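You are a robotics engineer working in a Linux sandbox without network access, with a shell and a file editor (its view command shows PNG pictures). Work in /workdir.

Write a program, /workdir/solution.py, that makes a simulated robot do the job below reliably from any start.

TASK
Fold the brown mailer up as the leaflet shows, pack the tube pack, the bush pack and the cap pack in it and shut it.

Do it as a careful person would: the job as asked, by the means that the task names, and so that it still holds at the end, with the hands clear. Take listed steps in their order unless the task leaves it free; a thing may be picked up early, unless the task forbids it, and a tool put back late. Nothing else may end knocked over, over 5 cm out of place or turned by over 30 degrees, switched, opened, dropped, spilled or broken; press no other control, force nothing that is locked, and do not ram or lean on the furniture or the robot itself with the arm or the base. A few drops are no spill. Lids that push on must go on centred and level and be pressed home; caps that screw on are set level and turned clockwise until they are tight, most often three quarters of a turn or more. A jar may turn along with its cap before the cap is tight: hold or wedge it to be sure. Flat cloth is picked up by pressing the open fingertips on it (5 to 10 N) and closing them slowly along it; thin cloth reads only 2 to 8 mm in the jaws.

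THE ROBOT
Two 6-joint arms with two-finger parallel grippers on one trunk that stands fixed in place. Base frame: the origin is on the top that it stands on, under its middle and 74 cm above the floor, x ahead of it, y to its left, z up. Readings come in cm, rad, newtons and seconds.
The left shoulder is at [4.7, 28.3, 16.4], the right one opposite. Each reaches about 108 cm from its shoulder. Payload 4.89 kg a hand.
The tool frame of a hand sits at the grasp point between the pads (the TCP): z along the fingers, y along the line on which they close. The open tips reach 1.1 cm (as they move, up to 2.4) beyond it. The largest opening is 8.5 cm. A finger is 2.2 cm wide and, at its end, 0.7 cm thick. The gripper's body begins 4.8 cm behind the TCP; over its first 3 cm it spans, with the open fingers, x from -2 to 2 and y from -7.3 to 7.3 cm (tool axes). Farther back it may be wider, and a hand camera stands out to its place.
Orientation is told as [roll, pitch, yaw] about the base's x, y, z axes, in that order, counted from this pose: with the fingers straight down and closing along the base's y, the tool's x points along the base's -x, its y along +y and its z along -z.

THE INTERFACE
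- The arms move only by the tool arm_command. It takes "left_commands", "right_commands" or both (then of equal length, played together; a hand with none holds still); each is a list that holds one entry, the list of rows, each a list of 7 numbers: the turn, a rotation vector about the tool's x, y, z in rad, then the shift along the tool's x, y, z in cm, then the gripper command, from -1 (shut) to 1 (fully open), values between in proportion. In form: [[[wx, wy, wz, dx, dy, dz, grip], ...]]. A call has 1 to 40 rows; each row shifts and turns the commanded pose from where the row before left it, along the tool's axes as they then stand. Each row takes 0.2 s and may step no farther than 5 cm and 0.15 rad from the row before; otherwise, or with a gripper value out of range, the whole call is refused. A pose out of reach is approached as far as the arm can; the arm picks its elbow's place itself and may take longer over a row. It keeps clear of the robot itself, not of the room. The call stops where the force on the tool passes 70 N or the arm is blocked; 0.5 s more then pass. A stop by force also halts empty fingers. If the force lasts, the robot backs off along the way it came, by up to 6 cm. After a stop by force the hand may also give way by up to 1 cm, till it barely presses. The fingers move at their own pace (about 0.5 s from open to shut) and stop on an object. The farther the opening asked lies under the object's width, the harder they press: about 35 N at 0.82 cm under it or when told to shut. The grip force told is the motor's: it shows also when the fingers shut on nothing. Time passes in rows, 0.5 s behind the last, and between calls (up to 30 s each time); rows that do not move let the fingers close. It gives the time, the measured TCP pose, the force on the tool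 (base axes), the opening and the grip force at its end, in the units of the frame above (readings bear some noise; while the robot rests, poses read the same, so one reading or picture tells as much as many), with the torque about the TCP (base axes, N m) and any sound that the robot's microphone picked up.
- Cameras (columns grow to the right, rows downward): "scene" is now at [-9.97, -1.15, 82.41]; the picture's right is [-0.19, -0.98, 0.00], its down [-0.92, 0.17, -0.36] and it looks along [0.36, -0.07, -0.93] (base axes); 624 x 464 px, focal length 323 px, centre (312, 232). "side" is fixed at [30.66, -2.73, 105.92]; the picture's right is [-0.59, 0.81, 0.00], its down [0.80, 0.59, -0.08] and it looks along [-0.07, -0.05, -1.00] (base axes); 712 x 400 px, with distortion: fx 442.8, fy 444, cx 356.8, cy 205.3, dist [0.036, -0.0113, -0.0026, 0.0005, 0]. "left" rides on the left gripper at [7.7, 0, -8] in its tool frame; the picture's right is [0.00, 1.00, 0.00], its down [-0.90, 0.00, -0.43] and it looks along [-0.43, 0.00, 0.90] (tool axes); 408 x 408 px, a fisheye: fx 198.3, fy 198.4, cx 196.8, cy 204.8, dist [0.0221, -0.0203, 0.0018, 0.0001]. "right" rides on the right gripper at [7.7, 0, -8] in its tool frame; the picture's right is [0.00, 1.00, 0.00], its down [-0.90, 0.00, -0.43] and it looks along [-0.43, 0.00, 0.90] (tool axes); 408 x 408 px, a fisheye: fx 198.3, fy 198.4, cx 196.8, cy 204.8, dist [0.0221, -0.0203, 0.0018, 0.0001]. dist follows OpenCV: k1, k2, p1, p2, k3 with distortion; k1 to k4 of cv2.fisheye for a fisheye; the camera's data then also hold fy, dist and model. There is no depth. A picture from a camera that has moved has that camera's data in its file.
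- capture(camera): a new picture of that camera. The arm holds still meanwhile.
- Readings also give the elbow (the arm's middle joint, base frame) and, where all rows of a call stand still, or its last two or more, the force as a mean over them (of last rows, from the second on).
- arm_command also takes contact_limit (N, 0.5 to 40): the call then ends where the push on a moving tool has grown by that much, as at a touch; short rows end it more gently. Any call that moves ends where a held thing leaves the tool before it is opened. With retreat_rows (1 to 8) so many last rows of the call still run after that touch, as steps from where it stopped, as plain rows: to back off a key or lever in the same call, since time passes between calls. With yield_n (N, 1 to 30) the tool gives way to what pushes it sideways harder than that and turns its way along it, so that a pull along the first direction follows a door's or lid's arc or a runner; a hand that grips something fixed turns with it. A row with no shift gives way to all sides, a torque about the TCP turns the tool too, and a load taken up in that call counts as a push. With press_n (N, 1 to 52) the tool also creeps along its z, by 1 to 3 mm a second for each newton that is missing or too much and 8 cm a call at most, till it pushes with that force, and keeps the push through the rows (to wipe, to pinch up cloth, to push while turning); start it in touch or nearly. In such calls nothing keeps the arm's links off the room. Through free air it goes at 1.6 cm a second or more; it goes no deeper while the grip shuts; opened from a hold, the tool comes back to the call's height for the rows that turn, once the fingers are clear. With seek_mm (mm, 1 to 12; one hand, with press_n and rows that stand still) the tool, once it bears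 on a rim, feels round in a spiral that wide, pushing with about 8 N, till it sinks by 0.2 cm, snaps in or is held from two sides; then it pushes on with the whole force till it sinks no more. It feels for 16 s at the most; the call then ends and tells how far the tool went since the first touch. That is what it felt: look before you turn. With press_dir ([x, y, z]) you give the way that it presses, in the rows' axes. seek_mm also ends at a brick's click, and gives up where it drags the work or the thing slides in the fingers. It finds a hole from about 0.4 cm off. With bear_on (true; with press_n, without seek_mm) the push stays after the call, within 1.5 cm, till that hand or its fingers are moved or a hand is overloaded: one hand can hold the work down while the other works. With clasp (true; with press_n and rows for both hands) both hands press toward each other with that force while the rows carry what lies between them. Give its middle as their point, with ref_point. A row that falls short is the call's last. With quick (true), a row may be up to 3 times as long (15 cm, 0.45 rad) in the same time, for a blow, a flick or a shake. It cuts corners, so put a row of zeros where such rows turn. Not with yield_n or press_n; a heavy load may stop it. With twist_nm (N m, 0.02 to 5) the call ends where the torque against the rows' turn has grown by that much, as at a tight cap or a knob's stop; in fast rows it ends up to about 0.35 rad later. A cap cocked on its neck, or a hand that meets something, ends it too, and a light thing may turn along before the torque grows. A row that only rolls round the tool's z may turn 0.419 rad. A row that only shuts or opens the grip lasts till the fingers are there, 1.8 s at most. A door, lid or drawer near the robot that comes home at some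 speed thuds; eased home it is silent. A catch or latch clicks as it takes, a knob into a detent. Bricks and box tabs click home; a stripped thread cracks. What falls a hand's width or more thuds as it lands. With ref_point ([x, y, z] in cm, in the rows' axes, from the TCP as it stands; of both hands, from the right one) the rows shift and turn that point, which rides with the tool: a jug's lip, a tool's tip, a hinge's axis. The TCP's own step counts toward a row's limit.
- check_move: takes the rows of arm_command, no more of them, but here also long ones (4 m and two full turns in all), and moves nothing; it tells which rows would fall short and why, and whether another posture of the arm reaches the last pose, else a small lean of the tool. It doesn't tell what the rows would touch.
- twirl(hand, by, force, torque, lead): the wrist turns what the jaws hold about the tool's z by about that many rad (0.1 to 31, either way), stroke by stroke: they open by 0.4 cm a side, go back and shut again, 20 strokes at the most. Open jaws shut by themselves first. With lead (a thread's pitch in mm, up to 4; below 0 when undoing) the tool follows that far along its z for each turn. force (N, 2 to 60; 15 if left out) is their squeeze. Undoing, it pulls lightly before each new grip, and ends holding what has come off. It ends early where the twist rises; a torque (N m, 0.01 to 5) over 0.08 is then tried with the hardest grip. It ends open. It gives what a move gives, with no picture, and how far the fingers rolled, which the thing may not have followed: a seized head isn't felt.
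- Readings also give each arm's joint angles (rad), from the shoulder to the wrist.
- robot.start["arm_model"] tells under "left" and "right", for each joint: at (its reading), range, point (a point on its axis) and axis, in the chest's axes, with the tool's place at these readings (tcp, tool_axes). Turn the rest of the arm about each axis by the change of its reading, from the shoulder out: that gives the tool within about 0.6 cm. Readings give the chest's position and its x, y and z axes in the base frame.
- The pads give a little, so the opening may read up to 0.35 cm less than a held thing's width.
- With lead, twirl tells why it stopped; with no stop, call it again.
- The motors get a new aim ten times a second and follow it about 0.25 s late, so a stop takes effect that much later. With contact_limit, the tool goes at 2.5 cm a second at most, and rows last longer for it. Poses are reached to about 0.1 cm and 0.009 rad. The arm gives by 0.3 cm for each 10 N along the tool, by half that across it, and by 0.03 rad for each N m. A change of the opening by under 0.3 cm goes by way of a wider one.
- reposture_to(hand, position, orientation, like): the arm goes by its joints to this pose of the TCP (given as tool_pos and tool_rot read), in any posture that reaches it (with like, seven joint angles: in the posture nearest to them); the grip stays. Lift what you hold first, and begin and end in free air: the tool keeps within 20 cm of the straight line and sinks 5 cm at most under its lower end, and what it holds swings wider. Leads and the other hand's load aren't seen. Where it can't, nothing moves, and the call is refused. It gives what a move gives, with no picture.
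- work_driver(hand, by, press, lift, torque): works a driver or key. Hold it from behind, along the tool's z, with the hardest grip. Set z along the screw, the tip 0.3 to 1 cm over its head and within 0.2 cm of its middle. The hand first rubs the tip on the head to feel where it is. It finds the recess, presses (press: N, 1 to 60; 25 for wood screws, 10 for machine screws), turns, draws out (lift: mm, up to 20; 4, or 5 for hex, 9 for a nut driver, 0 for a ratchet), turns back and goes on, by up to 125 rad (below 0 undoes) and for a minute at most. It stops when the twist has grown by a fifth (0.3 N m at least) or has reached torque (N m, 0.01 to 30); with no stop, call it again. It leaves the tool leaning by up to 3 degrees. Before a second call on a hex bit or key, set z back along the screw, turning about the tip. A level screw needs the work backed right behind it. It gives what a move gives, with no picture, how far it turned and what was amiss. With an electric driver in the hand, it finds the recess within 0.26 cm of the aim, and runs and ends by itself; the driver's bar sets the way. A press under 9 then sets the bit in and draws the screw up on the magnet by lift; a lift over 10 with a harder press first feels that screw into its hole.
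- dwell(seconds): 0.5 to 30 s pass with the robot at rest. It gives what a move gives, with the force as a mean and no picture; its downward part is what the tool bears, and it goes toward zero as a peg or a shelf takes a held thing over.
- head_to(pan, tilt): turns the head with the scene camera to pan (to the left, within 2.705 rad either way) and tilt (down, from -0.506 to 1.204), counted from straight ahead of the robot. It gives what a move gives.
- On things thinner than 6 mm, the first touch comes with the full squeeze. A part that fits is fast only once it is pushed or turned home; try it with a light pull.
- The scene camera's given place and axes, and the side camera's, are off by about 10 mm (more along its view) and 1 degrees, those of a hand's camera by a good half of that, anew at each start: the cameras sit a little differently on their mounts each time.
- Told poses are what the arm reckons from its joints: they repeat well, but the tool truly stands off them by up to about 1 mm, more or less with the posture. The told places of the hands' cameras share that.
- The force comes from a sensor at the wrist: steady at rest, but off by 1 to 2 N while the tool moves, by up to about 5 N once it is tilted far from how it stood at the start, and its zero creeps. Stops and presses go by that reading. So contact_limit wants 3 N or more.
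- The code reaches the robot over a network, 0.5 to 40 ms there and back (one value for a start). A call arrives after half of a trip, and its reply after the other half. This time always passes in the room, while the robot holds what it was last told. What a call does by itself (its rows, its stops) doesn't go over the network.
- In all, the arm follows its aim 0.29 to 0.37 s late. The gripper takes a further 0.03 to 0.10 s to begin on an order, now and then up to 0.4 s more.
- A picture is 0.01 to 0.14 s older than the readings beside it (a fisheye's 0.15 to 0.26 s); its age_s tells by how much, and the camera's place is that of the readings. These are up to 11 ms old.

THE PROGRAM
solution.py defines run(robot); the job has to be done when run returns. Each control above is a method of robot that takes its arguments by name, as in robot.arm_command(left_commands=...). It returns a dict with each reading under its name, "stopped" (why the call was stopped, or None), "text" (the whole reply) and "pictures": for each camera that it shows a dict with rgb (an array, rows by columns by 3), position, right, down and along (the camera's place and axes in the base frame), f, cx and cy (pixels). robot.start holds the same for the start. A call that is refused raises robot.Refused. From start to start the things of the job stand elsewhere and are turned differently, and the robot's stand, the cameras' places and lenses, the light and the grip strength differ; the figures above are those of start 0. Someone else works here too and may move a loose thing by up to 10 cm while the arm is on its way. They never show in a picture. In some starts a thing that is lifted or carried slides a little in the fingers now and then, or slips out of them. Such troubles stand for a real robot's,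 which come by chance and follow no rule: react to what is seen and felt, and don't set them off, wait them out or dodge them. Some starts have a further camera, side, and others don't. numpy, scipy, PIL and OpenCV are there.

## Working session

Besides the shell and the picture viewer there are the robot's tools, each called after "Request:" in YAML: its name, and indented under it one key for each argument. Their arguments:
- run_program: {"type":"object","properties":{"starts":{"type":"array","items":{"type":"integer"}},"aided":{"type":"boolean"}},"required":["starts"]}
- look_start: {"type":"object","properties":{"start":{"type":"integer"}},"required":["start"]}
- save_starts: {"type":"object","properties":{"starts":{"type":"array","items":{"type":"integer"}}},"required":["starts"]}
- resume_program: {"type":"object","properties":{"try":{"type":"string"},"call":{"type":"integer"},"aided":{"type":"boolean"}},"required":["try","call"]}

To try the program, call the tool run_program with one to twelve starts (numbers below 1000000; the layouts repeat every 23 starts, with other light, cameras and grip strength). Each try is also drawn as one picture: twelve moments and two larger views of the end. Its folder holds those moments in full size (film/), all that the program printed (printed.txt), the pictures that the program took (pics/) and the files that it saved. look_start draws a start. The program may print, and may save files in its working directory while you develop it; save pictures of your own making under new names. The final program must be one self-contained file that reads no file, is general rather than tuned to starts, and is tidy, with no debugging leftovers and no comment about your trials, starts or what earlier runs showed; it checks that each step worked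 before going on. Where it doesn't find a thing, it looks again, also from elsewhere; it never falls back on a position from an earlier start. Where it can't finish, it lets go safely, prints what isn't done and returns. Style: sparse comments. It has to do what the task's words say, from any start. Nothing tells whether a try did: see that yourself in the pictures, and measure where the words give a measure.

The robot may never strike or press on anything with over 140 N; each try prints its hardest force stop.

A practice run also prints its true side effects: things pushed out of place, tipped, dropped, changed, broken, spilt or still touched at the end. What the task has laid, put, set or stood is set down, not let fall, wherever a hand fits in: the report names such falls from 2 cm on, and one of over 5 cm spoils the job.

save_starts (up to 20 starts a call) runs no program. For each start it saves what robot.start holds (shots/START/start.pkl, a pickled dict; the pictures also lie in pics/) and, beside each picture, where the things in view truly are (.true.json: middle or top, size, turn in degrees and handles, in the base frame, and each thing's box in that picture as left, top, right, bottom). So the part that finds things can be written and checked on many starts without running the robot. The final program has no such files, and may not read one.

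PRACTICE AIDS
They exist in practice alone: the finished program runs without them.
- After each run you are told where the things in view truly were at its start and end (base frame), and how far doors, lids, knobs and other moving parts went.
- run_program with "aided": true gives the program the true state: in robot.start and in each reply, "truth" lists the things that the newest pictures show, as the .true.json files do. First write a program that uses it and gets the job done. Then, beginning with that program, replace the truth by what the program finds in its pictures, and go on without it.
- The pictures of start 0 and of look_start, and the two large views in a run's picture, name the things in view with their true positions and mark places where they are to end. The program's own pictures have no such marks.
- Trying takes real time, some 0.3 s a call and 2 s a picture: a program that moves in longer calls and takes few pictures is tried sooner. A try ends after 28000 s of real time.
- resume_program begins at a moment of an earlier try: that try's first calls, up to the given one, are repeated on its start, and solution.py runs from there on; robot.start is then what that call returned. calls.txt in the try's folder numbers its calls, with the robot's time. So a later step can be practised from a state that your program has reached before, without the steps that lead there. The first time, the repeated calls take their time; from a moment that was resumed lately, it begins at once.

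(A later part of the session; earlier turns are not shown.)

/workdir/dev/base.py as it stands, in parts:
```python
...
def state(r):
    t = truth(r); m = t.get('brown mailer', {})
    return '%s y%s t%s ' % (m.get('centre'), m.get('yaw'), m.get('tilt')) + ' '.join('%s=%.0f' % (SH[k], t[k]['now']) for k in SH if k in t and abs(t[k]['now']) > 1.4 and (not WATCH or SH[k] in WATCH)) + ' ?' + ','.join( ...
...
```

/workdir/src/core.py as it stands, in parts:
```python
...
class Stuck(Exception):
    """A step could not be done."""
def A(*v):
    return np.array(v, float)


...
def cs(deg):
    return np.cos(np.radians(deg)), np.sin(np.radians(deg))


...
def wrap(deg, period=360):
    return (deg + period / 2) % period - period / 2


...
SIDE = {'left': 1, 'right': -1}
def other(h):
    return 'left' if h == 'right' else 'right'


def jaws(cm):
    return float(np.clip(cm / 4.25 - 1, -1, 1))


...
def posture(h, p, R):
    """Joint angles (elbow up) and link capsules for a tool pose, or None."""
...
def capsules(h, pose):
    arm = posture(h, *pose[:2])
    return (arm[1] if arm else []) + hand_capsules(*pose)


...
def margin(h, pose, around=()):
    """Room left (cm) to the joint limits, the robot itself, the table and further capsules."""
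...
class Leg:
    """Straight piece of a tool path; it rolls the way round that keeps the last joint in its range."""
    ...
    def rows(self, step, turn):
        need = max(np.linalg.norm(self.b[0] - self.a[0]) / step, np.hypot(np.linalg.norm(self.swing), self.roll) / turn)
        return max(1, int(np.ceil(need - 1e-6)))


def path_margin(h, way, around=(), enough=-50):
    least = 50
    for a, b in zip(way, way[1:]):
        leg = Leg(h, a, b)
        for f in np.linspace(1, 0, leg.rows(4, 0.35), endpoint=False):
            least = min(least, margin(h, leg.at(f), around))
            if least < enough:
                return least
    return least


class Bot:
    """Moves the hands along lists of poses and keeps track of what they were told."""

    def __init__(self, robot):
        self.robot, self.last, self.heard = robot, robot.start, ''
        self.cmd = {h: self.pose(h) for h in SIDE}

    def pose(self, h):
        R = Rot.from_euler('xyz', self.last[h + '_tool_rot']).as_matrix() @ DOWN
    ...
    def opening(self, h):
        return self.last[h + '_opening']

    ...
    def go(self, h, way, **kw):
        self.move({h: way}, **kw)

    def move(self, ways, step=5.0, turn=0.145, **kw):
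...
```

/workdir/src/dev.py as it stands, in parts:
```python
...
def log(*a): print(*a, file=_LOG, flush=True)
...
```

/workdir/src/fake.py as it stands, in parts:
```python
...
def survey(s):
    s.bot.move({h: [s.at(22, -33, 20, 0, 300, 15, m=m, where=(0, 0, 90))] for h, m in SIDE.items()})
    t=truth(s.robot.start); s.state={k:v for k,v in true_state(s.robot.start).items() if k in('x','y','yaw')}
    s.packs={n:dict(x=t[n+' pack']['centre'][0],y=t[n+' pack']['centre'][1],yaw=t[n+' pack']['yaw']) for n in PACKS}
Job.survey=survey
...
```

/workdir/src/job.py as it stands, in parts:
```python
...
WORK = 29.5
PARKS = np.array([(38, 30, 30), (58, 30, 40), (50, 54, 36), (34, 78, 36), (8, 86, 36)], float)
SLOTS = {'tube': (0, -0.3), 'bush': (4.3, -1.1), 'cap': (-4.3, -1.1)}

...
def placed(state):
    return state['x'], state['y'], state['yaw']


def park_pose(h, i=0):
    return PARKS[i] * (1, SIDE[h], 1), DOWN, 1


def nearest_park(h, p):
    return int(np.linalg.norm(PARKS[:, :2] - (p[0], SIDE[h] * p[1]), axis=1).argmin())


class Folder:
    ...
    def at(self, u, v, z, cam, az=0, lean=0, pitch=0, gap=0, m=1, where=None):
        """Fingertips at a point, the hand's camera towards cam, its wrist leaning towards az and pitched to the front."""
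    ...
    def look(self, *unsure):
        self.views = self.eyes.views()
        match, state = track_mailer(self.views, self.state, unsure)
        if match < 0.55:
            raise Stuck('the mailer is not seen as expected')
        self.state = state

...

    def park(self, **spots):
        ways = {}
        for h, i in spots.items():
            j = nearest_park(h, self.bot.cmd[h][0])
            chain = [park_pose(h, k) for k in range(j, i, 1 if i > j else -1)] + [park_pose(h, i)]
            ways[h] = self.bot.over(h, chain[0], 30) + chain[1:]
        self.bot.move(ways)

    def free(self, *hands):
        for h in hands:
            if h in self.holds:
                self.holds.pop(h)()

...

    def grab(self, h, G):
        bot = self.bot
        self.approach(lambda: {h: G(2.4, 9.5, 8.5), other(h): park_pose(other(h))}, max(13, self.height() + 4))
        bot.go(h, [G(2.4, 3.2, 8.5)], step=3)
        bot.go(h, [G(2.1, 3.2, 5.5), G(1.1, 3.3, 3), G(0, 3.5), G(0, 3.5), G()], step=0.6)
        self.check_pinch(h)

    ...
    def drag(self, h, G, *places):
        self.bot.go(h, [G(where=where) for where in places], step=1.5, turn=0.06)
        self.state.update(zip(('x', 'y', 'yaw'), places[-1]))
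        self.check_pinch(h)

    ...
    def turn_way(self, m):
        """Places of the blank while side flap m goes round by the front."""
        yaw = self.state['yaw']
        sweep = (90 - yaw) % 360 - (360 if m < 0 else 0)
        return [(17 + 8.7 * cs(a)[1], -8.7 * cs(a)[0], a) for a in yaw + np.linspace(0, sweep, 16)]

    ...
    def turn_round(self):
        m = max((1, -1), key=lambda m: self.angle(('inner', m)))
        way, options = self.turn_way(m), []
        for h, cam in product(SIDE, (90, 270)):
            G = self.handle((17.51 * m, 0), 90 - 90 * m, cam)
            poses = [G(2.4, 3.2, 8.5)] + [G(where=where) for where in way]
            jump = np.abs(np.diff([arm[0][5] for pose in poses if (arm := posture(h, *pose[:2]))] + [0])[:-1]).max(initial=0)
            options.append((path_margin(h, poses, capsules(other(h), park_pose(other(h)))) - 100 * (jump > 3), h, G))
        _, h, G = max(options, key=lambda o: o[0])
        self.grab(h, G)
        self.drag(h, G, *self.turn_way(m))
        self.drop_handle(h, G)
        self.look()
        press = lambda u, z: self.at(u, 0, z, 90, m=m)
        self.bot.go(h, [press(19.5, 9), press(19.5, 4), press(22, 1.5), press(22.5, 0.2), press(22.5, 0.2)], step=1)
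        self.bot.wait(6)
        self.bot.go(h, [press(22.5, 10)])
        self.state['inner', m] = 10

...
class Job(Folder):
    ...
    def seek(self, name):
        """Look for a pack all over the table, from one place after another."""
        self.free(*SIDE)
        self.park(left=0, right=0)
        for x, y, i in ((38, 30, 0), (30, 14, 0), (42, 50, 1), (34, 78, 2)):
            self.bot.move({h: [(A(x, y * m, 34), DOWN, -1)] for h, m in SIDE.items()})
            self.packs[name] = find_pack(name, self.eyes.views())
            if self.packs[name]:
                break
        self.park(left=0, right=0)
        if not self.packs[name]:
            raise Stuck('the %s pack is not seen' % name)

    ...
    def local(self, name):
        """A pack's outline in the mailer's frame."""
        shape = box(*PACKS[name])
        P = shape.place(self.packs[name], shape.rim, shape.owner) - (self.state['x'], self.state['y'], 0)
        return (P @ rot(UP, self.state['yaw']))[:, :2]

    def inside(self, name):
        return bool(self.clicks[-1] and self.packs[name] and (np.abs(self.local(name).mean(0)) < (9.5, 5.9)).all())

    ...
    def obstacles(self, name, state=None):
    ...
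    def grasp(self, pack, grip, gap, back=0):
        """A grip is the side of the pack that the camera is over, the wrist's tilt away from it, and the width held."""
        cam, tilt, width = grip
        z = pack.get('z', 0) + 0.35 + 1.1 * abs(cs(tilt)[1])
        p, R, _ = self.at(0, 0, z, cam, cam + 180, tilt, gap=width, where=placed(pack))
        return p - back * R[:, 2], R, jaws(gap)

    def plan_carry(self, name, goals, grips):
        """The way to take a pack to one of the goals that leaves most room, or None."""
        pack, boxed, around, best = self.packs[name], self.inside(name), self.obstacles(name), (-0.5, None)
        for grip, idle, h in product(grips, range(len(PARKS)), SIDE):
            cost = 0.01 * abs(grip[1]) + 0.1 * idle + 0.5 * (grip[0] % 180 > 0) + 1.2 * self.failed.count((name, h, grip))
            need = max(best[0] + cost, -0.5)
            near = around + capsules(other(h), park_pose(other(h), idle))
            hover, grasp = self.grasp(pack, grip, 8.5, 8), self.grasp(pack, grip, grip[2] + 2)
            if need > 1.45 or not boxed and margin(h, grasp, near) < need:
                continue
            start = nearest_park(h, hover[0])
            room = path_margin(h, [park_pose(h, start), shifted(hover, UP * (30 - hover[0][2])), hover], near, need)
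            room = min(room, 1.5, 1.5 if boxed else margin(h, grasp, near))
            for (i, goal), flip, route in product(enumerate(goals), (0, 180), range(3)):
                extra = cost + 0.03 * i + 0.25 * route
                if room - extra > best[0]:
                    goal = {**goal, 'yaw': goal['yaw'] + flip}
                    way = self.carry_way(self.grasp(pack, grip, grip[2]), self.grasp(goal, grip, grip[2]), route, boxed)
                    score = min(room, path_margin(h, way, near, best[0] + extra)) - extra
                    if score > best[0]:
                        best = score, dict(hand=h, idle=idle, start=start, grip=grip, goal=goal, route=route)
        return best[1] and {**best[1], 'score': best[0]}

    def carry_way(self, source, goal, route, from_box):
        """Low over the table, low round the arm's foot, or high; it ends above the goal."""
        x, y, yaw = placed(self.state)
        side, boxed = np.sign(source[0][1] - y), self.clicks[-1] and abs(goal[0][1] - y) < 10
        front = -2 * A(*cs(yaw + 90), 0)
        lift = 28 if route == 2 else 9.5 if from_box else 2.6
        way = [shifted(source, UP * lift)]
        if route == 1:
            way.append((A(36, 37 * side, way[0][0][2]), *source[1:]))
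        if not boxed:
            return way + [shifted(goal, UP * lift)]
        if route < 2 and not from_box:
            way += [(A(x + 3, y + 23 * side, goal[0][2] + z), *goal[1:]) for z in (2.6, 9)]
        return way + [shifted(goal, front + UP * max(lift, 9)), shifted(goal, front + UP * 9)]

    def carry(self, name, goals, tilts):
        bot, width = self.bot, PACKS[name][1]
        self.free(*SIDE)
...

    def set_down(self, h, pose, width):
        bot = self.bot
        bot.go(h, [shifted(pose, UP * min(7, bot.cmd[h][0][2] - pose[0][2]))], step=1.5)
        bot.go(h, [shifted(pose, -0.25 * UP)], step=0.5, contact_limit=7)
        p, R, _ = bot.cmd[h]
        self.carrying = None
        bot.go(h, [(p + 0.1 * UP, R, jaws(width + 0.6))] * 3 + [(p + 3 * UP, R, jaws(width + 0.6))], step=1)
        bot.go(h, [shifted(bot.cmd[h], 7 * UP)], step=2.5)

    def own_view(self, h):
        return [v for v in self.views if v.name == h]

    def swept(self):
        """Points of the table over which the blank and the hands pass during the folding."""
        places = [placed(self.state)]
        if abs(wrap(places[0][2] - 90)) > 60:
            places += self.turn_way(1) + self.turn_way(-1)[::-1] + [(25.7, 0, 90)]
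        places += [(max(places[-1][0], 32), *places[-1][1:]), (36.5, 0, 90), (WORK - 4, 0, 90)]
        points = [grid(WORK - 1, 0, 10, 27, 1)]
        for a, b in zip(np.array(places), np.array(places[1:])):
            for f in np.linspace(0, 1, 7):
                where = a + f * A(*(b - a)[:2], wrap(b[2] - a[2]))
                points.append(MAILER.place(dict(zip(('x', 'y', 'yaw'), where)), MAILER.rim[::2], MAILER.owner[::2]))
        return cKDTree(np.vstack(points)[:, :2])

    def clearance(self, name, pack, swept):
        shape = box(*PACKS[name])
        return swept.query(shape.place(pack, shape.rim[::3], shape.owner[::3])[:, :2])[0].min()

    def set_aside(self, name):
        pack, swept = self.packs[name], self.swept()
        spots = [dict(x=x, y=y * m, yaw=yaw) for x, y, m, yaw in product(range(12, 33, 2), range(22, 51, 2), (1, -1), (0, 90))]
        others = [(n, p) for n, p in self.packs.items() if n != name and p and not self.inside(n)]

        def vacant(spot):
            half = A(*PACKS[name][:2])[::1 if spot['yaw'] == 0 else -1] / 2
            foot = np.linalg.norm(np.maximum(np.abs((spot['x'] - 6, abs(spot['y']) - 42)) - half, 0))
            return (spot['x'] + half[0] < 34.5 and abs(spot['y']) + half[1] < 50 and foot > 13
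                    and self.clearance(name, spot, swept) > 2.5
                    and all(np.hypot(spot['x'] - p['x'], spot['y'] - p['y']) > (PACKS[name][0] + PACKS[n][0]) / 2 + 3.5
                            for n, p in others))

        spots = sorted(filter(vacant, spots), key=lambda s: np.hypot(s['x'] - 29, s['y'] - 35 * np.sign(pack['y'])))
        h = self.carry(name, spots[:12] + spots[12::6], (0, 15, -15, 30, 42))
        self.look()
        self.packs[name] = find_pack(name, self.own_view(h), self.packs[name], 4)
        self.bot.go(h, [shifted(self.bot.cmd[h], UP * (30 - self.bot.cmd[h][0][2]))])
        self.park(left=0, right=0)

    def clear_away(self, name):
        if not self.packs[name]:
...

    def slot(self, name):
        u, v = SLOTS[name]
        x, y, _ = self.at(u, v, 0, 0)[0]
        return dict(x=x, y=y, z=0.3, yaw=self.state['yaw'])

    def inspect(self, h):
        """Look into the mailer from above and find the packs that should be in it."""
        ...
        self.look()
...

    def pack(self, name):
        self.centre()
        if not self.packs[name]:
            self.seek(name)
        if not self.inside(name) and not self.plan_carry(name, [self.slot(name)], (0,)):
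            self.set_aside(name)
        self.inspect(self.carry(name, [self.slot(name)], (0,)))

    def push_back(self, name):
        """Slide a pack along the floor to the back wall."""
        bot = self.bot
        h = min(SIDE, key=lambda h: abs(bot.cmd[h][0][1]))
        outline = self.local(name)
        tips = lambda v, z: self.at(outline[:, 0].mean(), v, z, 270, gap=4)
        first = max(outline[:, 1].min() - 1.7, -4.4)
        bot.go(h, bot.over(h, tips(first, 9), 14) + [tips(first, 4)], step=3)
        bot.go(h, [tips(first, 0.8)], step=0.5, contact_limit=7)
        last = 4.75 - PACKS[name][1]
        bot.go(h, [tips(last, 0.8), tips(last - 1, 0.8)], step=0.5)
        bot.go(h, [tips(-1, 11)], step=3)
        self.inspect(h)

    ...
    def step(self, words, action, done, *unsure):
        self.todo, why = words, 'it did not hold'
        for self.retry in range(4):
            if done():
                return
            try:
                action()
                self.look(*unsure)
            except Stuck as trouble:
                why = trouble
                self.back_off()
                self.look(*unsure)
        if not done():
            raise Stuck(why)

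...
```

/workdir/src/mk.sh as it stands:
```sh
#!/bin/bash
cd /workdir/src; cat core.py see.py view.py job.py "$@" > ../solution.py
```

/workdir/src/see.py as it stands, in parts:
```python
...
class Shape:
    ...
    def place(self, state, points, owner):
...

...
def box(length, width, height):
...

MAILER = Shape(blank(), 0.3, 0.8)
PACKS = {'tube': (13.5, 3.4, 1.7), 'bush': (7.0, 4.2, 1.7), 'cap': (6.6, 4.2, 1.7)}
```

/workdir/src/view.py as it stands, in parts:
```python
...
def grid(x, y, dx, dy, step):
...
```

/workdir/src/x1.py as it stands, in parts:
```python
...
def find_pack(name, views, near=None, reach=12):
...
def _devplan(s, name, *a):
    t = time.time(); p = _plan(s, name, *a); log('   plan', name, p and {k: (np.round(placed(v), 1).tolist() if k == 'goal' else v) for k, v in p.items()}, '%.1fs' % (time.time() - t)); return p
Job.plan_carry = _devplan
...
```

```bash
cd /workdir/src; python3 - <<'E'
s=open('core.py').read()
a=s.index("def path_margin"); b=s.index("class Bot:")
s=s[:a]+'''def path_margin(h, way, around=(), enough=-49):
    least, rolls = 50, []
    for a, b in zip(way, way[1:]):
        leg = Leg(h, a, b)
        for f in np.linspace(0, 1, leg.rows(4, 0.35) + 1)[1:]:
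            pose = leg.at(f)
            least = min(least, margin(h, pose, around))
            if least < enough:
                return least
            rolls.append(posture(h, *pose[:2])[0][5])
            if np.ptp(rolls[-2:]) > 3:
                return -50
    return least


'''+s[b:]
open('core.py','w').write(s)

s=open('job.py').read()
s=s.replace("SLOTS = {","GATES = np.array([(33, 24), (38, 38), (20, 21)], float)\nSLOTS = {")
s=s.replace('''def nearest_park(h, p):
    return int(np.linalg.norm(PARKS[:, :2] - (p[0], SIDE[h] * p[1]), axis=1).argmin())
''','''def way_out(h, pose, around):
    """From a pose to the nearest park, straight up or else by a gate: the room left, that park and the way."""
    options, (x, y, z) = [], pose[0]
    for gate in ((x, y), *GATES * (1, np.sign(y))):
        i = int(np.linalg.norm(PARKS[:, :2] * (1, SIDE[h]) - gate, axis=1).argmin())
        way = [pose, (A(*gate, z), *pose[1:]), (A(*gate, max(z, 30)), *pose[1:]), park_pose(h, i)]
        options.append((min(path_margin(h, way, around, -3), 1.5), i, way))
        if options[-1][0] >= min(1.5, margin(h, pose, around) - 0.1):
            break
    return max(options, key=lambda o: o[0])
''')
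a=s.index("    def park(self"); b=s.index("    def free(self")
s=s[:a]+'''    def park(self, left=0, right=0):
        """Hands go from park to park in the order of the list."""
        ways = {}
        for h, i in (('left', left), ('right', right)):
            _, j, way = way_out(h, self.bot.cmd[h], capsules(other(h), self.bot.cmd[other(h)]))
            ways[h] = way[1:] + [park_pose(h, k) for k in range(i, j, 1 if j > i else -1)][::-1]
        self.bot.move(ways)

'''+s[b:]
s=s.replace("self.park(left=0, right=0)","self.park()")
s=s.replace('''            poses = [G(2.4, 3.2, 8.5)] + [G(where=where) for where in way]
            jump = np.abs(np.diff([arm[0][5] for pose in poses if (arm := posture(h, *pose[:2]))] + [0])[:-1]).max(initial=0)
            options.append((path_margin(h, poses, capsules(other(h), park_pose(other(h)))) - 100 * (jump > 3), h, G))
''','''            poses = [G(2.4, 3.2, 8.5)] + [G(where=where) for where in way]
            options.append((path_margin(h, poses, capsules(other(h), park_pose(other(h), 1))), h, G))
''')
s=s.replace("return [(17 + 8.7 * cs(a)[1], -8.7 * cs(a)[0], a) for a in yaw + np.linspace(0, sweep, 16)]","return [(17 + 8.7 * cs(a)[1], -8.7 * cs(a)[0], a) for a in yaw + np.linspace(0, sweep, 18)]")
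s=s.replace("    def grab(self, h, G):","    def grab(self, h, G, idle=0):").replace("other(h): park_pose(other(h))}, max(13","other(h): park_pose(other(h), idle)}, max(13")
s=s.replace('''        self.grab(h, G)
        self.drag(h, G, *self.turn_way(m))''','''        self.grab(h, G, 1)
        self.drag(h, G, *self.turn_way(m))''')

a=s.index("    def plan_carry("); b=s.index("    def set_down(")
s=s[:a]+'''    def plan_carry(self, name, goals, grips):
        """The way to take a pack to one of the goals that leaves most room, or None."""
        pack, boxed, around, best = self.packs[name], self.inside(name), self.obstacles(name), (-0.5, None)
        for grip, idle, h in product(grips, range(len(PARKS)), SIDE):
            cost = 0.01 * abs(grip[1]) + 0.1 * idle + 0.3 * (grip[0] % 180 > 0) + self.failed.count((name, h, grip))
            near = around + capsules(other(h), park_pose(other(h), idle))
            hover = self.grasp(pack, grip, 8.5, 12 if boxed else 8)
            room = min(1.5, margin(h, hover, near), 1.5 if boxed else margin(h, self.grasp(pack, grip, min(grip[2] + 2.6, 8.5)), near))
            if room - cost <= best[0]:
                continue
            entry, start, way_in = way_out(h, hover, near)
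            for (i, goal), turn, route in product(enumerate(goals), (0, 180, -180), range(len(GATES) + 2)):
                extra = cost + 0.02 * i + 0.1 * (route > 0) + 0.7 * (route > len(GATES))
                if min(room, entry) - extra > best[0]:
                    goal = {**goal, 'yaw': pack['yaw'] + wrap(goal['yaw'] - pack['yaw'], 180) + turn}
                    way = self.carry_way(pack, goal, grip, route)
                    score = min(room, entry, path_margin(h, way, near, best[0] + extra)) - extra
                    if score > best[0]:
                        best = score, dict(hand=h, parks={h: start, other(h): idle}, way_in=way_in[::-1], grip=grip, goal=goal, route=route, score=score)
        return best[1]

    def carry_way(self, pack, goal, grip, route):
        """Low over the table (route 0), by one of the gates, or high; it ends above the goal."""
        x, y, _ = placed(self.state)
        side, high = np.sign(pack['y'] - y), route > len(GATES)
        lift = 28 if high else 9.5 if pack['z'] else 2.6
        stops = [(*placed(pack), lift)]
        if 0 < route and not high:
            stops.append((*GATES[route - 1] * (1, side), pack['yaw'], lift))
        if not goal['z']:
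            stops.append((*placed(goal), lift))
        else:
            if lift < 9:
                stops += [(x + 3, y + 23 * side, goal['yaw'], z) for z in (lift, 9.3)]
            stops += [(goal['x'] + 2, goal['y'], goal['yaw'], z) for z in (max(lift, 9.3), 9.3)]
        places = stops[:1]
        for a, b in zip(stops, stops[1:]):
            places += list(np.linspace(a, b, int(abs(b[2] - a[2]) / 15) + 2)[1:])
        return [self.grasp(dict(zip(('x', 'y', 'yaw', 'z'), place)), grip, grip[2] - 1.2) for place in places]

    def find_again(self, name, h):
        """Look at a pack from above. False if it is no longer where it was."""
        before = self.packs[name]
        self.look()
        pack = find_pack(name, self.own_view(h), before, 4)
        if pack and np.hypot(pack['x'] - before['x'], pack['y'] - before['y']) < 2:
            pack['yaw'] = before['yaw'] + wrap(pack['yaw'] - before['yaw'], 180)
            self.packs[name] = pack
            return abs(pack['yaw'] - before['yaw']) < 20
        self.packs[name] = find_pack(name, self.views, before, 13)
        return False

    def carry(self, name, goals, grips):
        bot, boxed = self.bot, self.inside(name)
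        self.free(*SIDE)
        plan = self.plan_carry(name, goals, grips)
        if not plan:
            raise Stuck('the %s pack is out of reach' % name)
        h, grip, goal = plan['hand'], plan['grip'], plan['goal']
        self.park(**plan['parks'])
        self.failed.append((name, h, grip))
        bot.go(h, plan['way_in'])
        if not self.find_again(name, h):
            self.failed.pop()
            raise Stuck('the %s pack has moved' % name)
        pack, width = self.packs[name], grip[2]
        gap = min(8.5, width + (1.2 if boxed else 2.6))
        bot.go(h, [self.grasp(pack, grip, gap, back) for back in (8, 8, 2.5)], step=3)
        bot.go(h, [self.grasp(pack, grip, gap)], step=0.5, contact_limit=10)
        bot.go(h, [(*bot.cmd[h][:2], jaws(width + more)) for more in (0.5, -0.3, -1.2, -1.2, -1.2)])
        self.packs[name], self.carrying = None, h
        way = self.carry_way(pack, goal, grip, plan['route'])
        for part in (way[:1], way[1:-3], way[-3:]):
            if part:
                bot.go(h, part, step=2.5, turn=0.1)
            if bot.opening(h) < width - 0.8:
                self.carrying = None
                raise Stuck('the %s pack is not in the jaws' % name)
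        self.set_down(h, self.grasp(goal, grip, width - 1.2), width)
        self.packs[name] = goal
        self.failed.pop()
        return h

'''+s[b:]
s=s.replace("z = pack.get('z', 0) + 0.35","z = pack['z'] + 0.35")

a=s.index("    def swept(self)"); b=s.index("    def slot(self")
s=s[:a]+'''    def swept(self):
        """Points of the table over which the blank and the hands are still to pass."""
        if self.clicks[-1]:
            return grid(WORK, 0, 12, 17, 1)
        places = [placed(self.state)]
        if abs(wrap(places[0][2] - 90)) > 60:
            places += self.turn_way(1) + self.turn_way(-1)[::-1] + [(25.7, 0, 90)]
        places += [(max(places[-1][0], 32), *places[-1][1:]), (36.5, 0, 90), (WORK - 4, 0, 90)]
        points = [grid(WORK - 1, 0, 10, 27, 1)]
        for a, b in zip(np.array(places), np.array(places[1:])):
            for f in np.linspace(0, 1, 7):
                where = a + f * A(*(b - a)[:2], wrap(b[2] - a[2]))
                points.append(MAILER.place(dict(zip(('x', 'y', 'yaw'), where)), MAILER.rim[::2], MAILER.owner[::2]))
        return np.vstack(points)

    def set_aside(self, name):
        """Lay a pack beside the work, where a hand reaches it easily."""
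        length, width, _ = PACKS[name]
        others = [outline(n, p) for n, p in self.packs.items() if n != name and p]
        taken, side = cKDTree(np.vstack([self.swept()] + others)[:, :2]), np.sign(self.packs[name]['y'])
        spots = [dict(x=31.8, y=y * m, z=0, yaw=90) for m in (side, -side) for y in np.arange(24, 50 - length / 2, 1.5)]
        spots = [s for s in spots if taken.query(outline(name, s)[:, :2])[0].min() > 2.8]
        grips = [(cam, tilt, length if cam % 180 else width) for tilt in (0, 15, -15, 30, -30, 45)
                 for cam in range(0, 360, 90 if length < 7.5 else 180)]
        self.find_again(name, self.carry(name, spots[::2], grips))
        self.park()

    def clear_away(self, name):
        if not self.packs[name]:
            self.seek(name)
        if not self.out_of_way(name):
            self.set_aside(name)

    def out_of_way(self, name):
        pack = self.packs[name]
        return bool(pack) and cKDTree(self.swept()[:, :2]).query(outline(name, pack)[:, :2])[0].min() > 1

'''+s[b:]
s=s.replace('''        shape = box(*PACKS[name])
        P = shape.place(self.packs[name], shape.rim, shape.owner) - (self.state['x'], self.state['y'], 0)
''','''        P = outline(name, self.packs[name]) - (self.state['x'], self.state['y'], 0)
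''')
s=s.replace('''def park_pose(h''','''def outline(name, pack):
    shape = box(*PACKS[name])
    return shape.place(pack, shape.rim, shape.owner)


def park_pose(h''')
s=s.replace("outline = self.local(name)","edge = self.local(name)").replace("outline[:, 0].mean()","edge[:, 0].mean()").replace("outline[:, 1].min()","edge[:, 1].min()")
s=s.replace('''        if not self.inside(name) and not self.plan_carry(name, [self.slot(name)], (0,)):
            self.set_aside(name)
        self.inspect(self.carry(name, [self.slot(name)], (0,)))''','''        grips = [(cam, tilt, PACKS[name][1]) for tilt in (0, 15, -15) for cam in (0, 180)]
        if not self.inside(name) and not self.plan_carry(name, [self.slot(name)], grips):
            self.set_aside(name)
        else:
            self.inspect(self.carry(name, [self.slot(name)], grips))''')
s=s.replace("for self.retry in range(4):","for self.retry in range(5):")
open('job.py','w').write(s)

s=open('x1.py').read()
s=s.replace("log('   plan', name, p and {k: (np.round(placed(v), 1).tolist() if k == 'goal' else v) for k, v in p.items()}, '%.1fs' % (time.time() - t))",
 "log('   plan', name, p and '%s %s grip%s goal%s r%d gate%s %.1f' % (p['hand'], list(p['parks'].values()), p['grip'], np.round(placed(p['goal']), 1).tolist(), p['route'], np.round(p['way_in'][1][0][:2]).tolist(), p['score']), '%.1fs' % (time.time() - t))")
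open('x1.py','w').write(s)
s=open('fake.py').read()
s=s.replace("yaw=t[n+' pack']['yaw'])","yaw=t[n+' pack']['yaw'],z=0)")
open('fake.py','w').write(s)
E
./mk.sh dev.py x1.py; time python3 fake.py all 2>&1 | cut -c1-150 > /tmp/f.txt; wc /tmp/f.txt; grep -v "^   find" /tmp/f.txt | head -230
```

```text
  283  2969 17123 /tmp/f.txt
start 0
   plan tube left [0, 1] grip(0, 15, 3.4) goal[29.8, -0.0, 90.0] r0 gate[33.0, -24.0] -0.4 0.3s
   plan tube left [0, 1] grip(0, 15, 3.4) goal[29.8, -0.0, 90.0] r0 gate[33.0, -24.0] -0.4 0.3s
   MARGIN carry+15 left 4 5 0.1 [ 19.2 -35.8   5.2]
   MARGIN carry+16 left 5 6 -0.1 [ 18.7 -35.4   2.8]
   MARGIN carry+17 left 0 6 -0.1 [ 18.7 -35.4   2.8]
   MARGIN carry+22 left 2 3 -0.3 [ 18.7 -35.4   5.4]
   MARGIN carry+22 left 0 13 -0.3 [ 18.7 -35.4   5.4]
   plan bush left [0, 0] grip(0, 15, 4.2) goal[30.6, 4.3, 90.0] r2 gate[12.0, 18.0] 1.2 0.1s
   plan bush left [0, 0] grip(0, 15, 4.2) goal[30.6, 4.3, 90.0] r2 gate[12.0, 18.0] 1.2 0.1s
   plan cap right [0, 4] grip(180, 0, 4.2) goal[30.6, -4.3, -90.0] r0 gate[33.0, 24.0] 1.1 0.3s
   plan cap right [0, 4] grip(180, 0, 4.2) goal[30.6, -4.3, -90.0] r0 gate[33.0, 24.0] 1.1 0.3s
DONE t=463
real 3
time 463
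start 1
   plan tube left [0, 1] grip(0, 15, 3.4) goal[29.8, -0.0, 90.0] r0 gate[33.0, -24.0] 1.2 0.2s
   plan tube left [0, 1] grip(0, 15, 3.4) goal[29.8, -0.0, 90.0] r0 gate[33.0, -24.0] 1.2 0.2s
   plan bush right [0, 1] grip(0, 0, 4.2) goal[30.6, 4.3, -90.0] r0 gate[33.0, 24.0] 1.4 0.2s
   plan bush right [0, 1] grip(0, 0, 4.2) goal[30.6, 4.3, -90.0] r0 gate[33.0, 24.0] 1.4 0.2s
   plan cap right [0, 4] grip(180, 0, 4.2) goal[30.6, -4.3, 90.0] r0 gate[33.0, 24.0] 0.3 0.2s
   plan cap right [0, 4] grip(180, 0, 4.2) goal[30.6, -4.3, 90.0] r0 gate[33.0, 24.0] 0.3 0.2s
DONE t=459
real 3
time 459
start 2
   plan bush right [0, 1] grip(0, 0, 4.2) goal[31.8, 34.5, -90.0] r0 gate[33.0, 24.0] 1.4 0.4s
   plan tube left [0, 1] grip(0, 0, 3.4) goal[29.8, -0.0, -90.0] r0 gate[33.0, -24.0] 1.4 0.1s
   plan tube left [0, 1] grip(0, 0, 3.4) goal[29.8, -0.0, -90.0] r0 gate[33.0, -24.0] 1.4 0.1s
   plan bush right [0, 1] grip(0, 0, 4.2) goal[30.6, 4.3, -90.0] r0 gate[33.0, 24.0] 1.4 0.1s
   plan bush right [0, 1] grip(0, 0, 4.2) goal[30.6, 4.3, -90.0] r0 gate[33.0, 24.0] 1.4 0.1s
   plan cap right [0, 4] grip(0, 0, 4.2) goal[30.6, -4.3, -270.0] r0 gate[33.0, 24.0] 1.1 0.3s
   plan cap right [0, 4] grip(0, 0, 4.2) goal[30.6, -4.3, -270.0] r0 gate[33.0, 24.0] 1.1 0.2s
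DONE t=491
real 3
time 491
start 3
   plan cap right [0, 1] grip(0, 0, 4.2) goal[31.8, 34.5, 90.0] r0 gate[23.0, 28.0] 1.4 0.3s
   plan tube left [0, 1] grip(0, 0, 3.4) goal[29.8, -0.0, 90.0] r0 gate[33.0, -24.0] 1.4 0.1s
   plan tube left [0, 1] grip(0, 0, 3.4) goal[29.8, -0.0, 90.0] r0 gate[33.0, -24.0] 1.4 0.1s
   plan bush right [0, 4] grip(0, -15, 4.2) goal[30.6, 4.3, 90.0] r0 gate[4.0, 20.0] 0.9 0.3s
   plan bush right [0, 4] grip(0, -15, 4.2) goal[30.6, 4.3, 90.0] r0 gate[4.0, 20.0] 0.9 0.3s
   plan cap right [0, 1] grip(0, 0, 4.2) goal[30.6, -4.3, 90.0] r0 gate[33.0, 24.0] 1.4 0.2s
   plan cap right [0, 1] grip(0, 0, 4.2) goal[30.6, -4.3, 90.0] r0 gate[33.0, 24.0] 1.4 0.2s
DONE t=486
real 3
time 486
start 4
   plan cap left [0, 0] grip(0, 0, 4.2) goal[31.8, 39.0, 90.0] r0 gate[28.0, 23.0] 1.5 0.2s
   plan tube right [3, 0] grip(180, 15, 3.4) goal[29.8, -0.0, 90.0] r0 gate[26.0, -57.0] 1.4 0.1s
   plan tube right [3, 0] grip(180, 15, 3.4) goal[29.8, -0.0, 90.0] r0 gate[26.0, -57.0] 1.4 0.1s
   plan bush right [0, 1] grip(180, 0, 4.2) goal[30.6, 4.3, 90.0] r0 gate[23.0, 32.0] 1.4 0.2s
   plan bush right [0, 1] grip(180, 0, 4.2) goal[30.6, 4.3, 90.0] r0 gate[23.0, 32.0] 1.4 0.2s
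   plan cap right [0, 1] grip(0, 0, 4.2) goal[30.6, -4.3, 90.0] r0 gate[33.0, 24.0] 1.4 0.2s
   plan cap right [0, 1] grip(0, 0, 4.2) goal[30.6, -4.3, 90.0] r0 gate[33.0, 24.0] 1.4 0.2s
DONE t=475
real 3
time 475
start 5
   plan tube left [0, 1] grip(0, 0, 3.4) goal[31.8, -37.5, 90.0] r0 gate[22.0, -27.0] 1.4 0.2s
   plan bush None 0.7s
   STUCK the bush pack is out of reach
   plan bush None 0.7s
   STUCK the bush pack is out of reach
   plan bush None 0.7s
   STUCK the bush pack is out of reach
   plan bush None 0.7s
   STUCK the bush pack is out of reach
   plan bush None 0.7s
   STUCK the bush pack is out of reach
   STUCK the bush pack is out of reach
FAILED move the bush pack aside
real 4
time 39
start 6
   plan tube left [0, 1] grip(180, -15, 3.4) goal[29.8, -0.0, 270.0] r4 gate[18.0, -30.0] 0.5 0.3s
   plan tube left [0, 1] grip(180, -15, 3.4) goal[29.8, -0.0, 270.0] r4 gate[18.0, -30.0] 0.5 0.3s
   plan bush right [0, 1] grip(0, 0, 4.2) goal[30.6, 4.3, 90.0] r0 gate[33.0, 24.0] 1.4 0.1s
   plan bush right [0, 1] grip(0, 0, 4.2) goal[30.6, 4.3, 90.0] r0 gate[33.0, 24.0] 1.4 0.1s
   plan cap None 0.1s
   plan cap right [0, 1] grip(270, -15, 6.6) goal[31.8, 24.0, 90.0] r0 gate[33.0, 24.0] 0.9 0.4s
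   plan cap left [0, 0] grip(0, 0, 4.2) goal[30.6, -4.3, 90.0] r0 gate[32.0, 24.0] 1.5 0.2s
   plan cap left [0, 0] grip(0, 0, 4.2) goal[30.6, -4.3, 90.0] r0 gate[32.0, 24.0] 1.5 0.2s
DONE t=472
real 3
time 472
start 7
   plan bush right [0, 1] grip(0, -15, 4.2) goal[31.8, 34.5, -90.0] r0 gate[21.0, 26.0] 1.2 0.5s
   plan tube left [0, 1] grip(0, 15, 3.4) goal[29.8, -0.0, -270.0] r0 gate[33.0, -24.0] 1.2 0.2s
   plan tube left [0, 1] grip(0, 15, 3.4) goal[29.8, -0.0, -270.0] r0 gate[33.0, -24.0] 1.2 0.2s
   plan bush right [0, 1] grip(0, 0, 4.2) goal[30.6, 4.3, -90.0] r0 gate[33.0, 24.0] 1.4 0.1s
   plan bush right [0, 1] grip(0, 0, 4.2) goal[30.6, 4.3, -90.0] r0 gate[33.0, 24.0] 1.4 0.1s
   plan cap right [0, 4] grip(180, -15, 4.2) goal[30.6, -4.3, -90.0] r0 gate[3.0, 23.0] 0.9 0.4s
   plan cap right [0, 4] grip(180, -15, 4.2) goal[30.6, -4.3, -90.0] r0 gate[3.0, 23.0] 0.9 0.4s
DONE t=489
real 4
time 489
start 8
   plan bush right [0, 1] grip(0, 0, 4.2) goal[31.8, 34.5, -90.0] r0 gate[26.0, 30.0] 1.4 0.2s
   plan tube left [0, 1] grip(0, 0, 3.4) goal[29.8, -0.0, 90.0] r0 gate[33.0, -24.0] 1.4 0.1s
   plan tube left [0, 1] grip(0, 0, 3.4) goal[29.8, -0.0, 90.0] r0 gate[33.0, -24.0] 1.4 0.1s
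   plan bush right [0, 1] grip(0, 0, 4.2) goal[30.6, 4.3, -90.0] r0 gate[33.0, 24.0] 1.4 0.1s
   plan bush right [0, 1] grip(0, 0, 4.2) goal[30.6, 4.3, -90.0] r0 gate[33.0, 24.0] 1.4 0.1s
   plan cap right [0, 4] grip(180, -15, 4.2) goal[30.6, -4.3, -90.0] r2 gate[33.0, 24.0] 0.7 0.4s
   plan cap right [0, 4] grip(180, -15, 4.2) goal[30.6, -4.3, -90.0] r2 gate[33.0, 24.0] 0.7 0.5s
DONE t=495
real 3
time 495
start 9
   plan bush right [0, 0] grip(0, 30, 4.2) goal[31.8, -34.5, -90.0] r0 gate[6.0, -18.0] 1.2 0.5s
   plan tube right [0, 1] grip(0, 0, 3.4) goal[29.8, -0.0, -90.0] r0 gate[33.0, 24.0] 1.4 0.1s
   plan tube right [0, 1] grip(0, 0, 3.4) goal[29.8, -0.0, -90.0] r0 gate[33.0, 24.0] 1.4 0.1s
   plan bush left [0, 1] grip(0, 0, 4.2) goal[30.6, 4.3, -90.0] r0 gate[33.0, -24.0] 1.4 0.2s
   plan bush left [0, 1] grip(0, 0, 4.2) goal[30.6, 4.3, -90.0] r0 gate[33.0, -24.0] 1.4 0.2s
   plan cap None 0.1s
   plan cap left [0, 1] grip(270, -15, 6.6) goal[31.8, -24.0, 90.0] r0 gate[19.0, -32.0] 0.9 0.3s
   plan cap right [0, 0] grip(0, 0, 4.2) goal[30.6, -4.3, 90.0] r0 gate[32.0, -24.0] 1.5 0.1s
   plan cap right [0, 0] grip(0, 0, 4.2) goal[30.6, -4.3, 90.0] r0 gate[32.0, -24.0] 1.5 0.1s
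DONE t=547
real 5
time 547
start 10
   plan tube left [0, 4] grip(0, 0, 3.4) goal[29.8, -0.0, 270.0] r0 gate[0.0, -27.0] 1.1 0.3s
   plan tube left [0, 4] grip(0, 0, 3.4) goal[29.8, -0.0, 270.0] r0 gate[0.0, -27.0] 1.1 0.3s
   plan bush right [0, 1] grip(0, -15, 4.2) goal[30.6, 4.3, -270.0] r2 gate[23.0, 31.0] 1.1 0.3s
   plan bush right [0, 1] grip(0, -15, 4.2) goal[30.6, 4.3, -270.0] r2 gate[23.0, 31.0] 1.1 0.3s
   plan cap right [0, 4] grip(0, 0, 4.2) goal[30.6, -4.3, -90.0] r1 gate[0.0, 29.0] 0.3 0.7s
   plan cap right [0, 4] grip(0, 0, 4.2) goal[30.6, -4.3, -90.0] r1 gate[0.0, 29.0] 0.3 0.7s
DONE t=486
real 4
time 486
start 11
   plan cap right [0, 1] grip(0, 0, 4.2) goal[31.8, -34.5, -90.0] r0 gate[30.0, 30.0] 1.4 1.0s
   plan tube left [0, 1] grip(0, 15, 3.4) goal[29.8, -0.0, -270.0] r0 gate[33.0, -24.0] -0.1 0.3s
   plan tube left [0, 1] grip(0, 15, 3.4) goal[29.8, -0.0, -270.0] r0 gate[33.0, -24.0] -0.1 0.3s
   MARGIN carry+9 left 20 21 0.2 [ 20.2 -38.8  10.5]
   MARGIN carry+15 left 0 5 0.2 [ 20.2 -38.8  10.5]
   plan bush right [0, 1] grip(0, 0, 4.2) goal[30.6, 4.3, 90.0] r0 gate[33.0, 24.0] 1.4 0.1s
   plan bush right [0, 1] grip(0, 0, 4.2) goal[30.6, 4.3, 90.0] r0 gate[33.0, 24.0] 1.4 0.1s
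   plan cap left [0, 1] grip(0, 0, 4.2) goal[30.6, -4.3, -90.0] r0 gate[33.0, -24.0] 1.4 0.1s
   plan cap left [0, 1] grip(0, 0, 4.2) goal[30.6, -4.3, -90.0] r0 gate[33.0, -24.0] 1.4 0.1s
DONE t=490
real 4
time 490
start 12
   plan cap left [0, 0] grip(0, 0, 4.2) goal[31.8, 34.5, -90.0] r0 gate[35.0, 29.0] 1.5 0.2s
   plan tube right [0, 0] grip(0, 0, 3.4) goal[29.8, -0.0, 90.0] r0 gate[34.0, -45.0] 1.5 0.1s
   plan tube right [0, 0] grip(0, 0, 3.4) goal[29.8, -0.0, 90.0] r0 gate[34.0, -45.0] 1.5 0.1s
   plan bush right [0, 1] grip(180, 0, 4.2) goal[30.6, 4.3, -90.0] r2 gate[33.0, 24.0] 1.3 0.3s
   plan bush right [0, 1] grip(180, 0, 4.2) goal[30.6, 4.3, -90.0] r2 gate[33.0, 24.0] 1.3 0.2s
   plan cap right [0, 1] grip(0, 0, 4.2) goal[30.6, -4.3, -90.0] r0 gate[33.0, 24.0] 1.4 0.2s
   plan cap right [0, 1] grip(0, 0, 4.2) goal[30.6, -4.3, -90.0] r0 gate[33.0, 24.0] 1.4 0.2s
DONE t=480
real 3
time 480
start 13
   plan tube right [0, 0] grip(0, 0, 3.4) goal[31.8, -37.5, 90.0] r0 gate[29.0, -27.0] 1.5 0.1s
   plan tube left [0, 1] grip(0, 0, 3.4) goal[29.8, -0.0, 90.0] r0 gate[33.0, -24.0] 1.4 0.1s
   plan tube left [0, 1] grip(0, 0, 3.4) goal[29.8, -0.0, 90.0] r0 gate[33.0, -24.0] 1.4 0.1s
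   plan bush right [0, 1] grip(0, 0, 4.2) goal[30.6, 4.3, -90.0] r0 gate[33.0, 24.0] 1.4 0.1s
   plan bush right [0, 1] grip(0, 0, 4.2) goal[30.6, 4.3, -90.0] r0 gate[33.0, 24.0] 1.4 0.1s
   plan cap left [0, 0] grip(0, 0, 4.2) goal[30.6, -4.3, -90.0] r0 gate[33.0, 43.0] 1.4 0.1s
   plan cap left [0, 0] grip(0, 0, 4.2) goal[30.6, -4.3, -90.0] r0 gate[33.0, 43.0] 1.4 0.1s
DONE t=472
real 2
time 472
start 14
   plan tube None 0.1s
   plan tube left [0, 0] grip(180, 0, 3.4) goal[31.8, -27.0, -90.0] r0 gate[20.0, -21.0] -0.5 0.2s
   MARGIN carry+9 left 17 21 -0.4 [ 20.1 -25.3  10.5]
   MARGIN carry+15 left 0 5 0.1 [ 20.3 -38.3  10.5]
   MARGIN carry+22 left 9 10 0.1 [ 31.8 -27.    5.1]
   MARGIN set_down+2 left 0 2 0.1 [ 31.8 -27.    5.1]
   MARGIN set_down+3 left 0 7 0.1 [ 31.8 -27.    5.1]
   MARGIN set_down+6 left 6 7 0.1 [ 31.8 -27.    5.3]
   MARGIN set_down+7 left 3 4 -3.5 [ 31.8 -27.   12.3]
   MARGIN park+6 left 5 18 -7.1 [ 31.8 -27.   30. ]
   MARGIN park+6 right 5 18 -7.1 [ 38. -30.  30.]
   plan tube right [0, 0] grip(0, 0, 3.4) goal[29.8, -0.0, -90.0] r0 gate[32.0, -27.0] 1.5 0.1s
   plan tube right [0, 0] grip(0, 0, 3.4) goal[29.8, -0.0, -90.0] r0 gate[32.0, -27.0] 1.5 0.1s
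   plan bush left [0, 0] grip(0, 0, 4.2) goal[30.6, 4.3, -90.0] r0 gate[34.0, 34.0] 1.5 0.1s
   plan bush left [0, 0] grip(0, 0, 4.2) goal[30.6, 4.3, -90.0] r0 gate[34.0, 34.0] 1.5 0.1s
   plan cap right [0, 4] grip(0, 15, 4.2) goal[30.6, -4.3, -90.0] r0 gate[33.0, 24.0] 0.9 0.3s
   plan cap right [0, 4] grip(0, 15, 4.2) goal[30.6, -4.3, -90.0] r0 gate[33.0, 24.0] 0.9 0.3s
DONE t=474
real 3
time 474
start 15
   plan bush left [0, 0] grip(180, 15, 4.2) goal[31.8, 34.5, -90.0] r0 gate[16.0, 19.0] 1.4 0.5s
   plan cap left [0, 0] grip(0, 0, 4.2) goal[31.8, 45.0, 90.0] r2 gate[31.0, 18.0] 1.4 0.3s
   MARGIN grab+2 left 7 16 0.1 [ 40.9 -10.3  13.6]
   MARGIN grab+2 right 7 16 0.1 [ 30.9 -17.9  21.6]
   plan tube right [2, 0] grip(0, 15, 3.4) goal[29.8, -0.0, -90.0] r0 gate[29.0, -52.0] 1.4 0.1s
   plan tube right [2, 0] grip(0, 15, 3.4) goal[29.8, -0.0, -90.0] r0 gate[29.0, -52.0] 1.4 0.1s
   plan bush right [0, 1] grip(0, 0, 4.2) goal[30.6, 4.3, -90.0] r0 gate[33.0, 24.0] 1.4 0.1s
   plan bush right [0, 1] grip(0, 0, 4.2) goal[30.6, 4.3, -90.0] r0 gate[33.0, 24.0] 1.4 0.1s
   plan cap left [0, 0] grip(180, 15, 4.2) goal[30.6, -4.3, 90.0] r0 gate[32.0, 48.0] 1.4 0.2s
   plan cap left [0, 0] grip(180, 15, 4.2) goal[30.6, -4.3, 90.0] r0 gate[32.0, 48.0] 1.4 0.2s
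DONE t=490
real 3
time 490
start 16
   plan bush left [0, 0] grip(0, 0, 4.2) goal[31.8, 34.5, 90.0] r0 gate[23.0, 17.0] 1.5 0.2s
   plan cap left [0, 1] grip(0, 15, 4.2) goal[31.8, -45.0, 270.0] r1 gate[9.0, 13.0] 1.1 0.8s
   plan tube right [3, 0] grip(0, 15, 3.4) goal[29.8, -0.0, -270.0] r0 gate[29.0, -58.0] 1.0 1.3s
   plan tube right [3, 0] grip(0, 15, 3.4) goal[29.8, -0.0, -270.0] r0 gate[29.0, -58.0] 1.0 1.4s
   plan bush right [0, 1] grip(0, 0, 4.2) goal[30.6, 4.3, 90.0] r0 gate[33.0, 24.0] 1.4 0.1s
   plan bush right [0, 1] grip(0, 0, 4.2) goal[30.6, 4.3, 90.0] r0 gate[33.0, 24.0] 1.4 0.1s
   plan cap right [0, 0] grip(180, 15, 4.2) goal[30.6, -4.3, 270.0] r0 gate[32.0, -48.0] 1.4 0.2s
   plan cap right [0, 0] grip(180, 15, 4.2) goal[30.6, -4.3, 270.0] r0 gate[32.0, -48.0] 1.4 0.2s
DONE t=516
real 6
time 516
start 17
   plan tube left [0, 1] grip(0, 0, 3.4) goal[29.8, -0.0, 90.0] r0 gate[33.0, -24.0] 1.4 0.1s
   plan tube left [0, 1] grip(0, 0, 3.4) goal[29.8, -0.0, 90.0] r0 gate[33.0, -24.0] 1.4 0.1s
   plan bush left [0, 0] grip(0, 0, 4.2) goal[30.6, 4.3, 90.0] r0 gate[35.0, 41.0] 1.5 0.1s
   plan bush left [0, 0] grip(0, 0, 4.2) goal[30.6, 4.3, 90.0] r0 gate[35.0, 41.0] 1.5 0.1s
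   plan cap right [0, 1] grip(180, -15, 4.2) goal[30.6, -4.3, -270.0] r4 gate[20.0, 32.0] 0.5 0.2s
   plan cap right [0, 1] grip(180, -15, 4.2) goal[30.6, -4.3, -270.0] r4 gate[20.0, 32.0] 0.5 0.2s
DONE t=444
real 2
time 444
start 18
   plan bush right [0, 0] grip(180, 30, 4.2) goal[31.8, -34.5, 90.0] r0 gate[21.0, -26.0] 1.2 0.4s
   plan cap left [0, 0] grip(0, 0, 4.2) goal[31.8, 34.5, 90.0] r0 gate[32.0, -16.0] 1.5 0.3s
   MARGIN drag+1 right 14 79 -0.7 [ 12.  -18.9   3.6]
   plan tube right [0, 1] grip(180, 0, 3.4) goal[29.8, -0.0, 90.0] r2 gate[33.0, 24.0] 1.3 0.2s
   plan tube right [0, 1] grip(180, 0, 3.4) goal[29.8, -0.0, 90.0] r2 gate[33.0, 24.0] 1.3 0.2s
   plan bush left [0, 1] grip(0, 0, 4.2) goal[30.6, 4.3, 90.0] r0 gate[33.0, -24.0] 1.4 0.2s
real	1m23.438s
user	1m23.433s
sys	0m0.119s
```

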